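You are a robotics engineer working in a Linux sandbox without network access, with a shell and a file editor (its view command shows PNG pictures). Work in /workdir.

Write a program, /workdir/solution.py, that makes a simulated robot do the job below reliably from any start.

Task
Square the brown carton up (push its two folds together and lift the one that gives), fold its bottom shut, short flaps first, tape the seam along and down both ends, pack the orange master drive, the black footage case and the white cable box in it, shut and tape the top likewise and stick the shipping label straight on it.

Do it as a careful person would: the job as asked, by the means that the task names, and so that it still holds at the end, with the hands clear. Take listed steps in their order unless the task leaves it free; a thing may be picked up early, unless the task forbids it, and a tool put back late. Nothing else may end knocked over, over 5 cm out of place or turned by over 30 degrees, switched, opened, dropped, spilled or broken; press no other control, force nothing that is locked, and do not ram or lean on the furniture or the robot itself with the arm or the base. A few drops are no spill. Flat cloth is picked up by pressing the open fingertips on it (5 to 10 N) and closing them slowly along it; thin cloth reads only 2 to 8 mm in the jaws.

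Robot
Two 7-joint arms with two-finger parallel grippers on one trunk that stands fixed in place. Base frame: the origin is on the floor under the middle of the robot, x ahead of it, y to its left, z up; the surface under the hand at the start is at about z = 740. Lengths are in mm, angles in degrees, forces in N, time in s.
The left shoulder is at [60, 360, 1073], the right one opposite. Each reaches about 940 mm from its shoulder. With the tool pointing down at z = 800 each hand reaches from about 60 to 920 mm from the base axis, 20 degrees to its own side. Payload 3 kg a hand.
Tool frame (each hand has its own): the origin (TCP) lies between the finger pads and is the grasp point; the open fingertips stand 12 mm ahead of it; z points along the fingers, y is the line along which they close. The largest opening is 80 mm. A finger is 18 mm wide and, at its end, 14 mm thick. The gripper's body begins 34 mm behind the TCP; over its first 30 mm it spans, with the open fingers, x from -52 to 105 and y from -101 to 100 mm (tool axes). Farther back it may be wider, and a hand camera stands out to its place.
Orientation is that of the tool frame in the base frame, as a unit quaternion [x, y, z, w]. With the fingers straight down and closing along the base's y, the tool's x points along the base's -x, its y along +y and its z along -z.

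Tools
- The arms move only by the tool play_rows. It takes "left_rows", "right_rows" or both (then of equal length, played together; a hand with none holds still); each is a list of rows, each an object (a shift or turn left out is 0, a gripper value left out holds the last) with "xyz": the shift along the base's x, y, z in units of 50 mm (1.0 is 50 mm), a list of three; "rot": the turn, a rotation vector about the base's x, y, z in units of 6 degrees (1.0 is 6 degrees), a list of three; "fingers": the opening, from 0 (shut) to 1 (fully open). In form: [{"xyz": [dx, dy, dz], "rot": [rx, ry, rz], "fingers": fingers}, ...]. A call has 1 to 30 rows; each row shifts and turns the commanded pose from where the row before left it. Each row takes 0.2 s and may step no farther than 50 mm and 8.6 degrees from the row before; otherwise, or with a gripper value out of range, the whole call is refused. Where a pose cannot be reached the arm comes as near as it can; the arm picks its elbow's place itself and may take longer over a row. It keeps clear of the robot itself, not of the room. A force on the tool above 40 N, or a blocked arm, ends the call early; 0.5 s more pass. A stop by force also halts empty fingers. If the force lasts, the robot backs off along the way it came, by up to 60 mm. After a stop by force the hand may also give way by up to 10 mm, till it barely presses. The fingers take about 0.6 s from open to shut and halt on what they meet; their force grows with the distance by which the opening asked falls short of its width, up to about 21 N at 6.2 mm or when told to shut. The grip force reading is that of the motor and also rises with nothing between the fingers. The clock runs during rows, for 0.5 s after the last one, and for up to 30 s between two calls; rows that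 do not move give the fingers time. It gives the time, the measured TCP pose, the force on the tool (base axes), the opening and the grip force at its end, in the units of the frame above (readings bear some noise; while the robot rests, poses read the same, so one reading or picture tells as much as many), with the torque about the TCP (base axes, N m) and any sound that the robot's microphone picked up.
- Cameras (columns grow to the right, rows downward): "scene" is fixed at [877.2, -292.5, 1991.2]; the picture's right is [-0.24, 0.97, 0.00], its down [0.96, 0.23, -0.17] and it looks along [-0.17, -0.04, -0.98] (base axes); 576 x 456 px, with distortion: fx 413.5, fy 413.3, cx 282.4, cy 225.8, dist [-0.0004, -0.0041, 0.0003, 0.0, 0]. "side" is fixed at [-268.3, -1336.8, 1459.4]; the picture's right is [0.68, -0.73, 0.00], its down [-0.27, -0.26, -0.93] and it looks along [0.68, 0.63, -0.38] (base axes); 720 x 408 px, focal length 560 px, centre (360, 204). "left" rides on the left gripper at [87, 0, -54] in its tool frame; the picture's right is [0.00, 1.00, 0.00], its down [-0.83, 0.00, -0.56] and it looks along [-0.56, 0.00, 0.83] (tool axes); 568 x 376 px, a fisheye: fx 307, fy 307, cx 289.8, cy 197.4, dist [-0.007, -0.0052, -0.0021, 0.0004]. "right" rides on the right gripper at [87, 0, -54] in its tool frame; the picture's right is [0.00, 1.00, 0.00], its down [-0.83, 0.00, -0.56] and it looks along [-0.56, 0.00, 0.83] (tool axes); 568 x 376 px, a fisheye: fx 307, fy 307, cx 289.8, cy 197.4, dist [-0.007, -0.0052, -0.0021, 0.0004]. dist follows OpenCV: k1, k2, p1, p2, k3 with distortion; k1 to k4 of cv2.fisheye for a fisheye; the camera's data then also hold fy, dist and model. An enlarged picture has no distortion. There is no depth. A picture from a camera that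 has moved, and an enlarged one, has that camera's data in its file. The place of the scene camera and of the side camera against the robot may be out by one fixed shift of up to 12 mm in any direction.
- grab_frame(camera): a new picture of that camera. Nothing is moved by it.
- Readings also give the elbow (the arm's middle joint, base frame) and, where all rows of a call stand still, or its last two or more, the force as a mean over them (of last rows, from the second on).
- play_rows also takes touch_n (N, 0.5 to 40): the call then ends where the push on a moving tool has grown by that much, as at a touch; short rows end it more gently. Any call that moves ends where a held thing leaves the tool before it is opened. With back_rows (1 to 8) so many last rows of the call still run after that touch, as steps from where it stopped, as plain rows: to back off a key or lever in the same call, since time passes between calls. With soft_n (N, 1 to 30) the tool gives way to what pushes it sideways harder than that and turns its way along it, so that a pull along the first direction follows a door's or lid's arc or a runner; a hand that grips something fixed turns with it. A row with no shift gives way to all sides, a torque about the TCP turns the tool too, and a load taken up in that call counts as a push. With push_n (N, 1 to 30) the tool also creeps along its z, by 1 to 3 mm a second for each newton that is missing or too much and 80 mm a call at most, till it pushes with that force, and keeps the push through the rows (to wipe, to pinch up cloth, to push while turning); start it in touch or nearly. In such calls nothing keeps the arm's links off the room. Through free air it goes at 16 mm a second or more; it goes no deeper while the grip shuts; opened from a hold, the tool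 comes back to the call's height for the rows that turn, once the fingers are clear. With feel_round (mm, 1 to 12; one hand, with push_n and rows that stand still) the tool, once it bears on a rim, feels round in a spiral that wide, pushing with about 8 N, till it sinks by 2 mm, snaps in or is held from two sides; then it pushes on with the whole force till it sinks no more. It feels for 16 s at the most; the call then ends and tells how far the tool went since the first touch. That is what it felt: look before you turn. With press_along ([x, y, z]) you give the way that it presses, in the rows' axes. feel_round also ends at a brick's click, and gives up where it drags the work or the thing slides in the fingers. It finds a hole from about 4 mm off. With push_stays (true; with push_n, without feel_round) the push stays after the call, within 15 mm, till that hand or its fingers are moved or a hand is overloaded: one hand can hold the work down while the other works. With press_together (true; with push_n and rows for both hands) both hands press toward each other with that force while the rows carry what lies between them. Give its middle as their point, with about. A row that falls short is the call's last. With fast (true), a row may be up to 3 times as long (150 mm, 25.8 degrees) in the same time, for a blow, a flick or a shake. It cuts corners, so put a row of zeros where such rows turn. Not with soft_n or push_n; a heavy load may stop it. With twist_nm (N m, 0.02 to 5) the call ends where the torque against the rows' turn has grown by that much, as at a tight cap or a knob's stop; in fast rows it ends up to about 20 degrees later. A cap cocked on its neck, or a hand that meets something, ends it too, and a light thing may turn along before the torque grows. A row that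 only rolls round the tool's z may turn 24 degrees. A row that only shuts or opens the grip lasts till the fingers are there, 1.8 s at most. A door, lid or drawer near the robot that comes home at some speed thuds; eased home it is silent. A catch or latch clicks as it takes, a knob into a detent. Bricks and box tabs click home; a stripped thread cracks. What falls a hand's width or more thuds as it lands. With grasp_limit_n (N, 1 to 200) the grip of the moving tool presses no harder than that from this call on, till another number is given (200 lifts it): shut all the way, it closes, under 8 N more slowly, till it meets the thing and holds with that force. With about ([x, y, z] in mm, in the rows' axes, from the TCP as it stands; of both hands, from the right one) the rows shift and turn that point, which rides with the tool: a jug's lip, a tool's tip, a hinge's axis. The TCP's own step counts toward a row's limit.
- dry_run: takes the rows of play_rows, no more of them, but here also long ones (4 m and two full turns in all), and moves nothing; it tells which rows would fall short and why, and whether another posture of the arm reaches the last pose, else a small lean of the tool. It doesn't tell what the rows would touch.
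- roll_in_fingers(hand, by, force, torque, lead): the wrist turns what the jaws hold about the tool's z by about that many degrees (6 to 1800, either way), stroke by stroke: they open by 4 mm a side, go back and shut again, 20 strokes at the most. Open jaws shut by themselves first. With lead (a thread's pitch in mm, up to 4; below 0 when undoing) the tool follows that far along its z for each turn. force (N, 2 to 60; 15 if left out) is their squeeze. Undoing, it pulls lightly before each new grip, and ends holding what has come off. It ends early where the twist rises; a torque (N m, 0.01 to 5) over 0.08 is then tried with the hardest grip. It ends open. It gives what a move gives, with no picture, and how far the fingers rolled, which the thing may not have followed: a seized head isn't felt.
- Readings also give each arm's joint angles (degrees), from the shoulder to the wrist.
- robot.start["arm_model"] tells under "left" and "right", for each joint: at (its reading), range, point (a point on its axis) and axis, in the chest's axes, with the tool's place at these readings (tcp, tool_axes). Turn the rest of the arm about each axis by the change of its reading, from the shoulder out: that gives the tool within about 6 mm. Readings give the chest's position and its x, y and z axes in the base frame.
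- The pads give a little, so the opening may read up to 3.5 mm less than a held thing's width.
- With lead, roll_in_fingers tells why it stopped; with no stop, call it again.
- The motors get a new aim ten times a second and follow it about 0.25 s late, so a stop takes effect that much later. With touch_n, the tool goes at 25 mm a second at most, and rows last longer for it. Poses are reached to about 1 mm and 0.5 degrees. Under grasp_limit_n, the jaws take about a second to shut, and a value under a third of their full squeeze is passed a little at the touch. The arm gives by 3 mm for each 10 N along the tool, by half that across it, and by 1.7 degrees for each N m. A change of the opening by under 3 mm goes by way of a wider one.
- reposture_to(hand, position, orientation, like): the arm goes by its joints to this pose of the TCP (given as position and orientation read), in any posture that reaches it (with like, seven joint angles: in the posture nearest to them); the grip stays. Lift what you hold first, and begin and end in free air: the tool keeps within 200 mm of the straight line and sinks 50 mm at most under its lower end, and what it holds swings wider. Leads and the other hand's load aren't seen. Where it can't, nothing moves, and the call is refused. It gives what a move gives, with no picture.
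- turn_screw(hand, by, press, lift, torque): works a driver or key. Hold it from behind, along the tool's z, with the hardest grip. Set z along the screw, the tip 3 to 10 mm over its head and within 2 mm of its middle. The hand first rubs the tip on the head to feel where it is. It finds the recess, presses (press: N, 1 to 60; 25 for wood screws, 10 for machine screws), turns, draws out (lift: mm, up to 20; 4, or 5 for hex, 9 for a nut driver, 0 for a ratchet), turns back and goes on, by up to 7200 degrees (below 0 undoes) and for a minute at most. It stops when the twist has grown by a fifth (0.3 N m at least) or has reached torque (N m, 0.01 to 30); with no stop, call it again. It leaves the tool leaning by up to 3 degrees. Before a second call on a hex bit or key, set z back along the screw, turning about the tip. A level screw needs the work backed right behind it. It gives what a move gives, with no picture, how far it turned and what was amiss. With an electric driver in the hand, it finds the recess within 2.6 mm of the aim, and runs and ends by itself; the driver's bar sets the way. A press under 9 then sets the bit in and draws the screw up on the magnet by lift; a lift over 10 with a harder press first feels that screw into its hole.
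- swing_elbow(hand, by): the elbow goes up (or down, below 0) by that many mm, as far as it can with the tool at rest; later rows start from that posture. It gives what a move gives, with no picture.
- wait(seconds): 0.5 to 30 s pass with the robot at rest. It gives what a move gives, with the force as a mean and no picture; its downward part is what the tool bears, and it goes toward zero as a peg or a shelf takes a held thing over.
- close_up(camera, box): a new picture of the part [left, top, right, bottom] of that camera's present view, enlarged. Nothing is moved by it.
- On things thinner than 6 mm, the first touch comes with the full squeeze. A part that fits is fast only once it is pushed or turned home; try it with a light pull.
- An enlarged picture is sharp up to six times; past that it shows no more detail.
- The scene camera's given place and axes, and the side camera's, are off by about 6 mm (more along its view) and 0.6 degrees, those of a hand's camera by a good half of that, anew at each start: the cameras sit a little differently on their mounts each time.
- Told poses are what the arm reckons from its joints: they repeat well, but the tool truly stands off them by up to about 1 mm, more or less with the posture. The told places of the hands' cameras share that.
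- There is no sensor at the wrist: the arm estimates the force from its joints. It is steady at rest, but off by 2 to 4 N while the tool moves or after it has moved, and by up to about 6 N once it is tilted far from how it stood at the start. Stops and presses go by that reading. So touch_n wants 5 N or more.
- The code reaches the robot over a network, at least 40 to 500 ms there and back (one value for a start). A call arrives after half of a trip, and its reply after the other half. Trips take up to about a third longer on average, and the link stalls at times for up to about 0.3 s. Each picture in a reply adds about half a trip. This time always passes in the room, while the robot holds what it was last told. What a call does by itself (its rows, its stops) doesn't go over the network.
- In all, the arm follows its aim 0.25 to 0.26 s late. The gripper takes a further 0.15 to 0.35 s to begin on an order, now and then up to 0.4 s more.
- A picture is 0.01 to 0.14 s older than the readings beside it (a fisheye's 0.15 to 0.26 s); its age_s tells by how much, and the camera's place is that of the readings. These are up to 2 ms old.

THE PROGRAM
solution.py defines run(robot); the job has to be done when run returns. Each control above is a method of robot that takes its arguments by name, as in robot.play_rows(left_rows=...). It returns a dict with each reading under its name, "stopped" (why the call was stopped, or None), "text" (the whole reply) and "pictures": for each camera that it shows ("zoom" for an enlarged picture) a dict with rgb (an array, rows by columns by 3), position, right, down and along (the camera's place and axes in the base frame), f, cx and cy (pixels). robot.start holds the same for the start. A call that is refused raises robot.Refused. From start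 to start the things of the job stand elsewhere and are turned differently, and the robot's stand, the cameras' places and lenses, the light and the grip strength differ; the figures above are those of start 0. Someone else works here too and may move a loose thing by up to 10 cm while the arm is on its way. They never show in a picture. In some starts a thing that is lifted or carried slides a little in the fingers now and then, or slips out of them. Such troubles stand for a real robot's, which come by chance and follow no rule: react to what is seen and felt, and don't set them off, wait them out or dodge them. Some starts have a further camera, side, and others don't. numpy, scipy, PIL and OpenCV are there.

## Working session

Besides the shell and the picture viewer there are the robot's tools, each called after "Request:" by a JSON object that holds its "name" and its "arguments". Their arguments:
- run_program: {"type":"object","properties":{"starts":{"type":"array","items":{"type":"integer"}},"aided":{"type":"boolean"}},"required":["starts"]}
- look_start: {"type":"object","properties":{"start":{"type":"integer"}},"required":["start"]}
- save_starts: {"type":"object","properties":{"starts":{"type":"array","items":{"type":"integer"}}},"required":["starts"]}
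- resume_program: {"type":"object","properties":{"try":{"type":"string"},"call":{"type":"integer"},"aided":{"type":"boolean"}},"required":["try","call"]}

Start 0 reads:
time: 0.0
left_position: [584.4, 286.0, 1063.2]
left_orientation: [0.0, 1.0, 0.0, 0.001]
left_wrist_force: [0.0, 0.0, 0.0]
left_wrist_torque: [0.0, 0.0, 0.0]
left_opening: 80.0
left_grasp_force: 0.1
left_joint angles: [5.4, -2.6, 2.6, 122.9, 0.1, 59.7, 8.0]
left_elbow: [127.1, 350.0, 1391.8]
right_position: [553.3, -196.8, 1079.7]
right_orientation: [-0.001, 1.0, 0.0, 0.0]
right_wrist_force: [0.0, 0.0, 0.0]
right_wrist_torque: [0.0, 0.0, 0.0]
right_opening: 80.0
right_grasp_force: 0.1
right_joint angles: [12.9, -5.2, 5.3, 123.3, 0.5, 61.9, 17.8]
right_elbow: [111.0, -340.9, 1394.9]
chest position: [0.1, -0.1, 1073.0]
chest axes: [[1.0, 0.0004, 0.0], [-0.0004, 1.0, 0.0], [0.0, 0.0, 1.0]]
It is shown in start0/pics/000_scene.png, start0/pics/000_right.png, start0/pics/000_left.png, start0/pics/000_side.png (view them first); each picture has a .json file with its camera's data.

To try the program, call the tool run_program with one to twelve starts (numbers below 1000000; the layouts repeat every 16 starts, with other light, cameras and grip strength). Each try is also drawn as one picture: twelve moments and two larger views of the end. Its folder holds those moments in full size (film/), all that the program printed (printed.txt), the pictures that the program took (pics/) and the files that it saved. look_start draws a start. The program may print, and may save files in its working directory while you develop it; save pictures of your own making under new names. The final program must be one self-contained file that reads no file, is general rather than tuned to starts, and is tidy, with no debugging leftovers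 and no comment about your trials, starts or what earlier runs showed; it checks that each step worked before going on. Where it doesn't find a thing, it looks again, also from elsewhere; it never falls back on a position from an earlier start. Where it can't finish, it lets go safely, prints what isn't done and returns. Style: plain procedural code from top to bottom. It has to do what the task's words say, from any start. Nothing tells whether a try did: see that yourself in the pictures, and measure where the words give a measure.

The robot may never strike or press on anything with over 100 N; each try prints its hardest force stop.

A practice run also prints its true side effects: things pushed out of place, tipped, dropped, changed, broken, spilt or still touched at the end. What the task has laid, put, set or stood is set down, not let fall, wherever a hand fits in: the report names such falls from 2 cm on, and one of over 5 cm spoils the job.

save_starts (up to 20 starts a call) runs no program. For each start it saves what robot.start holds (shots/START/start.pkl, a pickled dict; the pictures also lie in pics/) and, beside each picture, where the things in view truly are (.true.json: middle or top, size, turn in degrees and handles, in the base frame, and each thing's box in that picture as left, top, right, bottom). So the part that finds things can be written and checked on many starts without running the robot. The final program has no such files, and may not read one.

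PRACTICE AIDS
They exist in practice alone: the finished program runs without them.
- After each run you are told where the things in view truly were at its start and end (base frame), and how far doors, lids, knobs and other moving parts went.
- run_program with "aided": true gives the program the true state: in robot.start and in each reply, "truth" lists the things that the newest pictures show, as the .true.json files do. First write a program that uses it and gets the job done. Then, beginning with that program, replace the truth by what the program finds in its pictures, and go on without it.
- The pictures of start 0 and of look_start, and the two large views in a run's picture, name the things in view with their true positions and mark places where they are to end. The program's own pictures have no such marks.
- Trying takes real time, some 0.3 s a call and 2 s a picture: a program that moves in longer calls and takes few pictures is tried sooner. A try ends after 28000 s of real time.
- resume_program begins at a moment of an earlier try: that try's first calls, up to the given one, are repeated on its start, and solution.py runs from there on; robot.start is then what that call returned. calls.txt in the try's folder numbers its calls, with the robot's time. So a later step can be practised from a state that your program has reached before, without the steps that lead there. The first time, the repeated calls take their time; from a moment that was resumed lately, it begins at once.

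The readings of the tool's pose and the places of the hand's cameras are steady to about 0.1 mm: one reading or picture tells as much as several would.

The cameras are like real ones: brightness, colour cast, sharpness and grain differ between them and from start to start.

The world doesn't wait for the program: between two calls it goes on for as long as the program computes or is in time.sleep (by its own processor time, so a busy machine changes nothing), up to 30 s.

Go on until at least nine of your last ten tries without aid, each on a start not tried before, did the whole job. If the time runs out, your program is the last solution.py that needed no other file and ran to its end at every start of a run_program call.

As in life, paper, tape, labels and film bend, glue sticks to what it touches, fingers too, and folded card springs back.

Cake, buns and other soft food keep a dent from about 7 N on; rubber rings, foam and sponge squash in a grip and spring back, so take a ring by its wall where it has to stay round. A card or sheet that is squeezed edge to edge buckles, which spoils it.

```bash
cd /workdir && ls -laR . | head -50 && cat start0/pics/*.json && nproc && free -g && python3 -V
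```

```text
.:
total 16
drwxr-xr-x  4 agent agent 4096 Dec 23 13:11 .
drwxr-xr-x 22 root  root  4096 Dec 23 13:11 ..
drwxr-xr-x  2 agent agent 4096 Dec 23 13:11 pics
drwxr-xr-x  3 agent agent 4096 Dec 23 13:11 start0

./pics:
total 8
drwxr-xr-x 2 agent agent 4096 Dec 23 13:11 .
drwxr-xr-x 4 agent agent 4096 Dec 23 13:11 ..

./start0:
total 12
drwxr-xr-x 3 agent agent 4096 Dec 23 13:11 .
drwxr-xr-x 4 agent agent 4096 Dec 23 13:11 ..
drwxr-xr-x 2 agent agent 4096 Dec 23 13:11 pics

./start0/pics:
total 1556
drwxr-xr-x 2 agent agent   4096 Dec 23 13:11 .
drwxr-xr-x 3 agent agent   4096 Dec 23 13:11 ..
-rw-r--r-- 1 agent agent    270 Jan  1  1970 000_left.json
-rw-r--r-- 1 agent agent 339251 Jan  1  1970 000_left.png
-rw-r--r-- 1 agent agent    270 Jan  1  1970 000_right.json
-rw-r--r-- 1 agent agent 339330 Jan  1  1970 000_right.png
-rw-r--r-- 1 agent agent    272 Jan  1  1970 000_scene.json
-rw-r--r-- 1 agent agent 378578 Jan  1  1970 000_scene.png
-rw-r--r-- 1 agent agent    198 Jan  1  1970 000_side.json
-rw-r--r-- 1 agent agent 504284 Jan  1  1970 000_side.png
{"position": [497.4, 286.3, 1117.4], "right": [-0.0007, 1.0, 0.0003], "down": [0.8267, 0.0004, 0.5627], "along": [0.5627, 0.0006, -0.8267], "f": 307.0, "cx": 289.8, "cy": 197.4, "fy": 307.0, "dist": [-0.007, -0.0052, -0.0021, 0.0004], "model": "fisheye", "age_s": 0.216}{"position": [467.1, -195.8, 1132.8], "right": [-0.0024, 1.0, 0.0003], "down": [0.8277, 0.0019, 0.5611], "along": [0.5611, 0.0016, -0.8277], "f": 307.0, "cx": 289.8, "cy": 197.4, "fy": 307.0, "dist": [-0.007, -0.0052, -0.0021, 0.0004], "model": "fisheye", "age_s": 0.19}{"position": [877.2, -292.5, 1991.2], "right": [-0.2387, 0.9711, 0.0], "down": [0.9561, 0.235, -0.1748], "along": [-0.1698, -0.0417, -0.9846], "f": 413.5, "cx": 282.4, "cy": 225.8, "fy":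 413.3, "dist": [-0.0004, -0.0041, 0.0003, 0.0, 0], "model": "radial", "age_s": 0.093}{"position": [-268.3, -1336.8, 1459.4], "right": [0.6848, -0.7288, 0.0], "down": [-0.2743, -0.2578, -0.9264], "along": [0.6751, 0.6344, -0.3765], "f": 560.5, "cx": 360.0, "cy": 204.0, "age_s": 0.08}2
               total        used        free      shared  buff/cache   available
Mem:               3           0           3           0           0           3
Swap:              0           0           0
Python 3.13.15
```

View /workdir/start0/pics/000_scene.png

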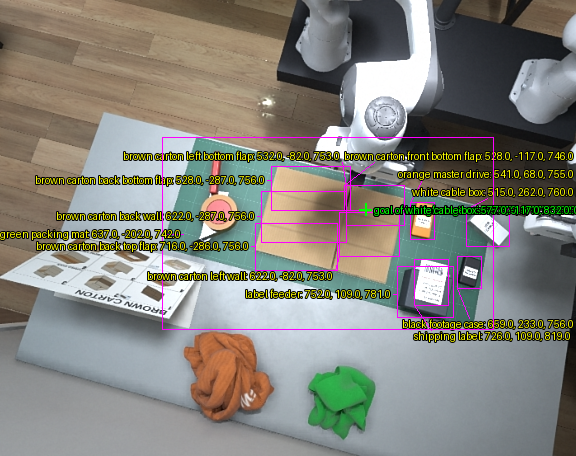

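View /workdir/start0/pics/000_side.png

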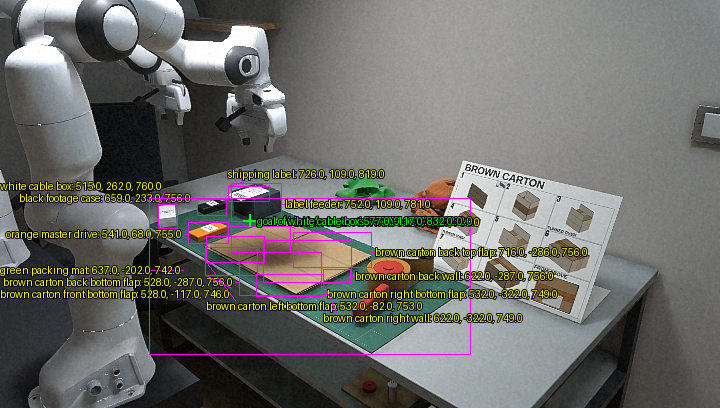

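View /workdir/start0/pics/000_left.png

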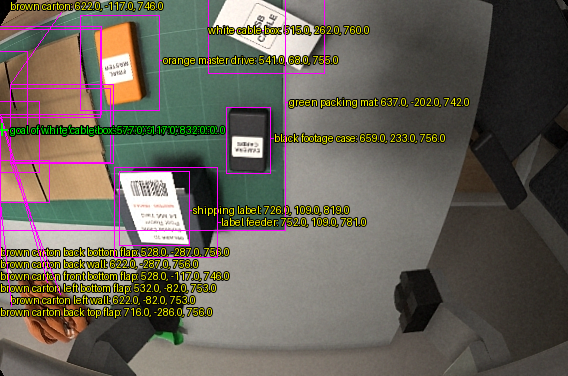

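View /workdir/start0/pics/000_right.png

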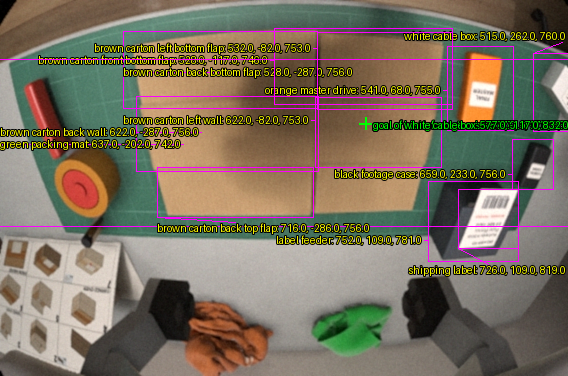

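Request:
{"name": "save_starts", "arguments": {"starts": [0,1,2,3,4,5,6,7,8,9,10,11,12,13,14,15]}}

```text
shots/0: start.pkl, pics/000_scene.true.json, pics/000_right.true.json, pics/000_left.true.json, pics/000_side.true.json
shots/1: start.pkl, pics/000_scene.true.json, pics/000_right.true.json, pics/000_left.true.json, pics/000_side.true.json
shots/2: start.pkl, pics/000_scene.true.json, pics/000_right.true.json, pics/000_left.true.json, pics/000_side.true.json
shots/3: start.pkl, pics/000_scene.true.json, pics/000_right.true.json, pics/000_left.true.json, pics/000_side.true.json
shots/4: start.pkl, pics/000_scene.true.json, pics/000_right.true.json, pics/000_left.true.json, pics/000_side.true.json
shots/5: start.pkl, pics/000_scene.true.json, pics/000_right.true.json, pics/000_left.true.json, pics/000_side.true.json
shots/6: start.pkl, pics/000_scene.true.json, pics/000_right.true.json, pics/000_left.true.json, pics/000_side.true.json
shots/7: start.pkl, pics/000_scene.true.json, pics/000_right.true.json, pics/000_left.true.json, pics/000_side.true.json
shots/8: start.pkl, pics/000_scene.true.json, pics/000_right.true.json, pics/000_left.true.json, pics/000_side.true.json
shots/9: start.pkl, pics/000_scene.true.json, pics/000_right.true.json, pics/000_left.true.json, pics/000_side.true.json
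shots/10: start.pkl, pics/000_scene.true.json, pics/000_right.true.json, pics/000_left.true.json, pics/000_side.true.json
shots/11: start.pkl, pics/000_scene.true.json, pics/000_right.true.json, pics/000_left.true.json, pics/000_side.true.json
shots/12: start.pkl, pics/000_scene.true.json, pics/000_right.true.json, pics/000_left.true.json, pics/000_side.true.json
shots/13: start.pkl, pics/000_scene.true.json, pics/000_right.true.json, pics/000_left.true.json, pics/000_side.true.json
shots/14: start.pkl, pics/000_scene.true.json, pics/000_right.true.json, pics/000_left.true.json, pics/000_side.true.json
shots/15: start.pkl, pics/000_scene.true.json, pics/000_right.true.json, pics/000_left.true.json, pics/000_side.true.json
```

```bash
cd /workdir && ls -la shots/0 shots/0/pics && python3 -c "
import json
for c in ['scene','side']:
    d=json.load(open(f'shots/0/pics/000_{c}.true.json'))
    print(type(d))
    if isinstance(d,dict):
        for k,v in d.items():
            if isinstance(v,list):
                print(k)
                for e in v: print('  ',e)
            else: print(k,v)
    else:
        for e in d: print(e)
"
python3 -c "
import pickle
d=pickle.load(open('shots/0/start.pkl','rb'))
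for k,v in d.items():
    if k=='pictures':
        for c,p in v.items(): print(c,{a:(b if a!='rgb' else b.shape) for a,b in p.items()})
    else: print(k,repr(v))
"; pip list 2>/dev/null
```

```text
shots/0:
total 2900
drwxr-xr-x  3 agent agent    4096 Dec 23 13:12 .
drwxr-xr-x 18 agent agent    4096 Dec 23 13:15 ..
drwxr-xr-x  2 agent agent    4096 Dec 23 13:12 pics
-rw-r--r--  1 agent agent 2956020 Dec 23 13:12 start.pkl

shots/0/pics:
total 1560
drwxr-xr-x 2 agent agent   4096 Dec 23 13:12 .
drwxr-xr-x 3 agent agent   4096 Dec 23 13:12 ..
-rw-r--r-- 1 agent agent    270 Jan  1  1970 000_left.json
-rw-r--r-- 1 agent agent 333356 Jan  1  1970 000_left.png
-rw-r--r-- 1 agent agent   3214 Jan  1  1970 000_left.true.json
-rw-r--r-- 1 agent agent    270 Jan  1  1970 000_right.json
-rw-r--r-- 1 agent agent 333992 Jan  1  1970 000_right.png
-rw-r--r-- 1 agent agent   3191 Jan  1  1970 000_right.true.json
-rw-r--r-- 1 agent agent    272 Jan  1  1970 000_scene.json
-rw-r--r-- 1 agent agent 369084 Jan  1  1970 000_scene.png
-rw-r--r-- 1 agent agent   3200 Jan  1  1970 000_scene.true.json
-rw-r--r-- 1 agent agent    198 Jan  1  1970 000_side.json
-rw-r--r-- 1 agent agent 511151 Jan  1  1970 000_side.png
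-rw-r--r-- 1 agent agent   3258 Jan  1  1970 000_side.true.json
<class 'dict'>
time_s 0.0
things
   {'name': 'brown carton', 'centre': [622.0, -117.0, 746.0], 'size': [240.0, 101.0, 4.0], 'yaw': -90.0, 'tilt': 0, 'foot_top_z': [744.0, 747.0]}
   {'name': 'orange master drive', 'centre': [541.0, 68.0, 755.0], 'size': [56.0, 105.0, 22.0], 'yaw': -88.0, 'tilt': 0, 'foot_top_z': [744.0, 766.0], 'box': [410, 202, 434, 239]}
   {'name': 'brown carton inside', 'top': [577.0, -117.0, 832.0], 'size': [228.0, 158.0], 'yaw': -90.0}
   {'name': 'black footage case', 'centre': [659.0, 233.0, 756.0], 'size': [50.0, 85.0, 24.0], 'yaw': -94.0, 'tilt': 0, 'foot_top_z': [744.0, 768.0], 'box': [457, 256, 481, 288]}
   {'name': 'white cable box', 'centre': [515.0, 262.0, 760.0], 'size': [52.0, 110.0, 32.0], 'yaw': 152.0, 'tilt': 0, 'foot_top_z': [744.0, 776.0], 'box': [466, 209, 509, 246]}
   {'name': 'shipping label', 'centre': [726.0, 109.0, 819.0], 'size': [76.0, 114.0, 0.0], 'yaw': -90.0, 'tilt': 0, 'foot_top_z': [818.0, 820.0], 'box': [414, 259, 448, 305]}
   {'name': 'brown carton back bottom flap', 'centre': [528.0, -287.0, 756.0], 'handles': [[493.0, -326.0, 756.0]], 'moves': 'turns', 'axis': [0.0, -1.0, 0.0], 'pivot': [571.0, -287.0, 756.0], 'now': 0.0, 'shut_open': [90.0, 0.0], 'box': [271, 166, 350, 210]}
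   {'name': 'brown carton back wall', 'centre': [622.0, -287.0, 756.0], 'moves': 'turns', 'axis': [-1.0, 0.0, 0.0], 'pivot': [622.0, -407.0, 754.0], 'now': 178.0, 'shut_open': [90.0, 0.0], 'box': [261, 191, 346, 242]}
   {'name': 'brown carton front bottom flap', 'centre': [528.0, -117.0, 746.0], 'handles': [[493.0, -78.0, 746.0]], 'moves': 'turns', 'axis': [0.0, 1.0, 0.0], 'pivot': [571.0, -117.0, 746.0], 'now': 0.0, 'shut_open': [90.0, 0.0], 'box': [344, 185, 404, 210]}
   {'name': 'brown carton left bottom flap', 'centre': [532.0, -82.0, 753.0], 'handles': [[497.0, -109.0, 754.0]], 'moves': 'turns', 'axis': [0.0, -1.0, 0.03], 'pivot': [575.0, -82.0, 753.0], 'now': 0.0, 'shut_open': [90.0, 0.0], 'box': [346, 185, 404, 225]}
   {'name': 'green packing mat', 'centre': [637.0, -202.0, 742.0], 'size': [960.0, 370.0, 4.0], 'yaw': -90.0, 'tilt': 0, 'foot_top_z': [740.0, 744.0], 'box': [162, 137, 493, 329]}
   {'name': 'brown carton left wall', 'centre': [622.0, -82.0, 753.0], 'moves': 'turns', 'axis': [-1.0, 0.0, 0.0], 'pivot': [622.0, -167.0, 754.0], 'now': 2.0, 'shut_open': [90.0, 0.0], 'box': [339, 212, 399, 256]}
   {'name': 'brown carton right bottom flap', 'centre': [532.0, -322.0, 749.0], 'handles': [[497.0, -295.0, 748.0]], 'moves': 'turns', 'axis': [0.0, 1.0, -0.03], 'pivot': [575.0, -322.0, 749.0], 'now': -0.0, 'shut_open': [90.0, 0.0]}
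   {'name': 'brown carton right wall', 'centre': [622.0, -322.0, 749.0], 'moves': 'turns', 'axis': [-1.0, 0.0, 0.0], 'pivot': [622.0, -237.0, 747.0], 'now': 2.0, 'shut_open': [90.0, 0.0]}
   {'name': 'brown carton back top flap', 'centre': [716.0, -286.0, 756.0], 'handles': [[751.0, -286.0, 756.0]], 'moves': 'turns', 'axis': [0.0, 1.0, 0.0], 'pivot': [673.0, -286.0, 756.0], 'now': 0.0, 'shut_open': [90.0, 0.0], 'box': [255, 223, 337, 270]}
   {'name': 'label feeder', 'centre': [752.0, 109.0, 781.0], 'size': [120.0, 118.0, 75.0], 'yaw': -90.0, 'tilt': 0, 'foot_top_z': [744.0, 819.0], 'box': [397, 266, 453, 317]}
<class 'dict'>
time_s 0.0
things
   {'name': 'brown carton', 'centre': [622.0, -117.0, 746.0], 'size': [240.0, 101.0, 4.0], 'yaw': -90.0, 'tilt': 0, 'foot_top_z': [744.0, 747.0]}
   {'name': 'orange master drive', 'centre': [541.0, 68.0, 755.0], 'size': [56.0, 105.0, 22.0], 'yaw': -88.0, 'tilt': 0, 'foot_top_z': [744.0, 766.0], 'box': [188, 222, 228, 243]}
   {'name': 'brown carton inside', 'top': [577.0, -117.0, 832.0], 'size': [228.0, 158.0], 'yaw': -90.0}
   {'name': 'black footage case', 'centre': [659.0, 233.0, 756.0], 'size': [50.0, 85.0, 24.0], 'yaw': -94.0, 'tilt': 0, 'foot_top_z': [744.0, 768.0], 'box': [197, 199, 226, 215]}
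   {'name': 'white cable box', 'centre': [515.0, 262.0, 760.0], 'size': [52.0, 110.0, 32.0], 'yaw': 152.0, 'tilt': 0, 'foot_top_z': [744.0, 776.0], 'box': [158, 204, 177, 228]}
   {'name': 'shipping label', 'centre': [726.0, 109.0, 819.0], 'size': [76.0, 114.0, 0.0], 'yaw': -90.0, 'tilt': 0, 'foot_top_z': [818.0, 820.0], 'box': [228, 186, 269, 201]}
   {'name': 'brown carton back bottom flap', 'centre': [528.0, -287.0, 756.0], 'handles': [[493.0, -326.0, 756.0]], 'moves': 'turns', 'axis': [0.0, -1.0, 0.0], 'pivot': [571.0, -287.0, 756.0], 'now': 0.0, 'shut_open': [90.0, 0.0], 'box': [239, 252, 321, 295]}
   {'name': 'brown carton back wall', 'centre': [622.0, -287.0, 756.0], 'moves': 'turns', 'axis': [-1.0, 0.0, 0.0], 'pivot': [622.0, -407.0, 754.0], 'now': 178.0, 'shut_open': [90.0, 0.0], 'box': [263, 240, 351, 282]}
   {'name': 'brown carton front bottom flap', 'centre': [528.0, -117.0, 746.0], 'handles': [[493.0, -78.0, 746.0]], 'moves': 'turns', 'axis': [0.0, 1.0, 0.0], 'pivot': [571.0, -117.0, 746.0], 'now': 0.0, 'shut_open': [90.0, 0.0], 'box': [205, 247, 257, 275]}
   {'name': 'brown carton left bottom flap', 'centre': [532.0, -82.0, 753.0], 'handles': [[497.0, -109.0, 754.0]], 'moves': 'turns', 'axis': [0.0, -1.0, 0.03], 'pivot': [575.0, -82.0, 753.0], 'now': 0.0, 'shut_open': [90.0, 0.0], 'box': [206, 236, 264, 262]}
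   {'name': 'green packing mat', 'centre': [637.0, -202.0, 742.0], 'size': [960.0, 370.0, 4.0], 'yaw': -90.0, 'tilt': 0, 'foot_top_z': [740.0, 744.0], 'box': [149, 198, 470, 354]}
   {'name': 'brown carton left wall', 'centre': [622.0, -82.0, 753.0], 'moves': 'turns', 'axis': [-1.0, 0.0, 0.0], 'pivot': [622.0, -167.0, 754.0], 'now': 2.0, 'shut_open': [90.0, 0.0], 'box': [231, 226, 290, 252]}
   {'name': 'brown carton right bottom flap', 'centre': [532.0, -322.0, 749.0], 'handles': [[497.0, -295.0, 748.0]], 'moves': 'turns', 'axis': [0.0, 1.0, -0.03], 'pivot': [575.0, -322.0, 749.0], 'now': -0.0, 'shut_open': [90.0, 0.0], 'box': [256, 274, 323, 296]}
   {'name': 'brown carton right wall', 'centre': [622.0, -322.0, 749.0], 'moves': 'turns', 'axis': [-1.0, 0.0, 0.0], 'pivot': [622.0, -237.0, 747.0], 'now': 2.0, 'shut_open': [90.0, 0.0], 'box': [323, 269, 350, 283]}
   {'name': 'brown carton back top flap', 'centre': [716.0, -286.0, 756.0], 'handles': [[751.0, -286.0, 756.0]], 'moves': 'turns', 'axis': [0.0, 1.0, 0.0], 'pivot': [673.0, -286.0, 756.0], 'now': 0.0, 'shut_open': [90.0, 0.0], 'box': [293, 232, 371, 267]}
   {'name': 'label feeder', 'centre': [752.0, 109.0, 781.0], 'size': [120.0, 118.0, 75.0], 'yaw': -90.0, 'tilt': 0, 'foot_top_z': [744.0, 819.0], 'box': [231, 183, 281, 221]}
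stopped None
text 'time: 0.0\nleft_position: [584.4, 286.0, 1063.2]\nleft_orientation: [0.0, 1.0, 0.0, 0.001]\nleft_wrist_force: [0.0, 0.0, 0.0]\nleft_wrist_torque: [0.0, 0.0, 0.0]\nleft_opening: 80.0\nleft_grasp_force: 0.1\nleft_joint angles: [5.4, -2.6, 2.6, 122.9, 0.1, 59.7, 8.0]\nleft_elbow: [127.1, 350.0, 1391.8]\nright_position: [553.3, -196.8, 1079.7]\nright_orientation: [-0.001, 1.0, 0.0, 0.0]\nright_wrist_force: [0.0, 0.0, 0.0]\nright_wrist_torque: [0.0, 0.0, 0.0]\nright_opening: 80.0\nright_grasp_force: 0.1\nright_joint angles: [12.9, -5.2, 5.3, 123.3, 0.5, 61.9, 17.8]\nright_elbow: [111.0, -340.9, 1394.9]\nchest position: [0.1, -0.1, 1073.0]\nchest axes: [[1.0, 0.0004, 0.0], [-0.0004, 1.0, 0.0], [0.0, 0.0, 1.0]]'
time 0.0
left_position [584.4, 286.0, 1063.2]
left_orientation [0.0, 1.0, 0.0, 0.001]
left_wrist_force [0.0, 0.0, 0.0]
left_wrist_torque [0.0, 0.0, 0.0]
left_opening 80.0
left_grasp_force 0.1
left_joint angles [5.4, -2.6, 2.6, 122.9, 0.1, 59.7, 8.0]
left_elbow [127.1, 350.0, 1391.8]
right_position [553.3, -196.8, 1079.7]
right_orientation [-0.001, 1.0, 0.0, 0.0]
right_wrist_force [0.0, 0.0, 0.0]
right_wrist_torque [0.0, 0.0, 0.0]
right_opening 80.0
right_grasp_force 0.1
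right_joint angles [12.9, -5.2, 5.3, 123.3, 0.5, 61.9, 17.8]
right_elbow [111.0, -340.9, 1394.9]
chest position [0.1, -0.1, 1073.0]
chest axes [[1.0, 0.0004, 0.0], [-0.0004, 1.0, 0.0], [0.0, 0.0, 1.0]]
scene {'position': array([ 877.2, -292.5, 1991.2]), 'right': array([-0.2387,  0.9711,  0.    ]), 'down': array([ 0.9561,  0.235 , -0.1748]), 'along': array([-0.1698, -0.0417, -0.9846]), 'f': 413.5, 'cx': 282.4, 'cy': 225.8, 'fy': 413.3, 'dist': array([-0.0004, -0.0041,  0.0003,  0.    ,  0.    ]), 'model': 'radial', 'age_s': 0.093, 'rgb': (456, 576, 3)}
right {'position': array([ 467.1, -195.8, 1132.8]), 'right': array([-2.4e-03,  1.0e+00,  3.0e-04]), 'down': array([0.8277, 0.0019, 0.5611]), 'along': array([ 0.5611,  0.0016, -0.8277]), 'f': 307.0, 'cx': 289.8, 'cy': 197.4, 'fy': 307.0, 'dist': array([-0.007 , -0.0052, -0.0021,  0.0004]), 'model': 'fisheye', 'age_s': 0.19, 'rgb': (376, 568, 3)}
left {'position': array([ 497.4,  286.3, 1117.4]), 'right': array([-7.e-04,  1.e+00,  3.e-04]), 'down': array([8.267e-01, 4.000e-04, 5.627e-01]), 'along': array([ 5.627e-01,  6.000e-04, -8.267e-01]), 'f': 307.0, 'cx': 289.8, 'cy': 197.4, 'fy': 307.0, 'dist': array([-0.007 , -0.0052, -0.0021,  0.0004]), 'model': 'fisheye', 'age_s': 0.216, 'rgb': (376, 568, 3)}
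side {'position': array([ -268.3, -1336.8,  1459.4]), 'right': array([ 0.6848, -0.7288,  0.    ]), 'down': array([-0.2743, -0.2578, -0.9264]), 'along': array([ 0.6751,  0.6344, -0.3765]), 'f': 560.5, 'cx': 360.0, 'cy': 204.0, 'age_s': 0.08, 'rgb': (408, 720, 3)}
arm_model {'left': {'at': [5.4, -2.6, 2.64, 122.85, 0.13, 59.65, 7.96], 'range': [[-164.0, 164.0], [-99.0, 99.0], [-164.0, 164.0], [6.0, 174.0], [-164.0, 164.0], [-33.0, 179.0], [-209.0, 119.0]], 'point': [[60.0, 360.0, 0.0], [60.0, 360.0, 0.0], [45.7, 361.3, 315.7], [127.3, 349.8, 319.4], [497.0, 297.9, 197.2], [497.0, 297.9, 197.2], [584.3, 285.7, 90.4]], 'axis': [[0.0, 0.0, -1.0], [0.094, 0.9956, 0.0], [0.0452, -0.0043, -0.999], [0.1398, 0.9902, 0.0021], [-0.8555, 0.1197, 0.5038], [0.1387, 0.9903, 0.0002], [-0.0017, 0.0, 1.0]], 'slides': [False, False, False, False, False, False, False], 'tcp': [584.5, 285.7, -9.6], 'tool_axes': [[-1.0, 0.0003, -0.0017], [0.0003, 1.0, 0.0], [0.0017, 0.0, -1.0]]}, 'right': {'at': [12.88, -5.16, 5.29, 123.25, 0.53, 61.9, 17.83], 'range': [[-164.0, 164.0], [-99.0, 99.0], [-164.0, 164.0], [6.0, 174.0], [-164.0, 164.0], [-33.0, 179.0], [-209.0, 119.0]], 'point': [[60.0, -360.0, 0.0], [60.0, -360.0, 0.0], [32.3, -366.3, 314.7], [110.4, -340.7, 322.1], [469.4, -223.9, 213.9], [469.4, -223.9, 213.9], [553.1, -196.9, 106.9]], 'axis': [[0.0, 0.0, 1.0], [-0.2229, 0.9748, 0.0], [-0.0876, -0.02, 0.996], [-0.3115, 0.9502, -0.0083], [0.8393, 0.2711, -0.4713], [-0.3074, 0.9516, -0.0001], [-0.0002, -0.0001, -1.0]], 'slides': [False, False, False, False, False, False, False], 'tcp': [553.1, -196.9, 6.9], 'tool_axes': [[-1.0, -0.0013, 0.0002], [-0.0013, 1.0, -0.0001], [-0.0002, -0.0001, -1.0]]}}
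```

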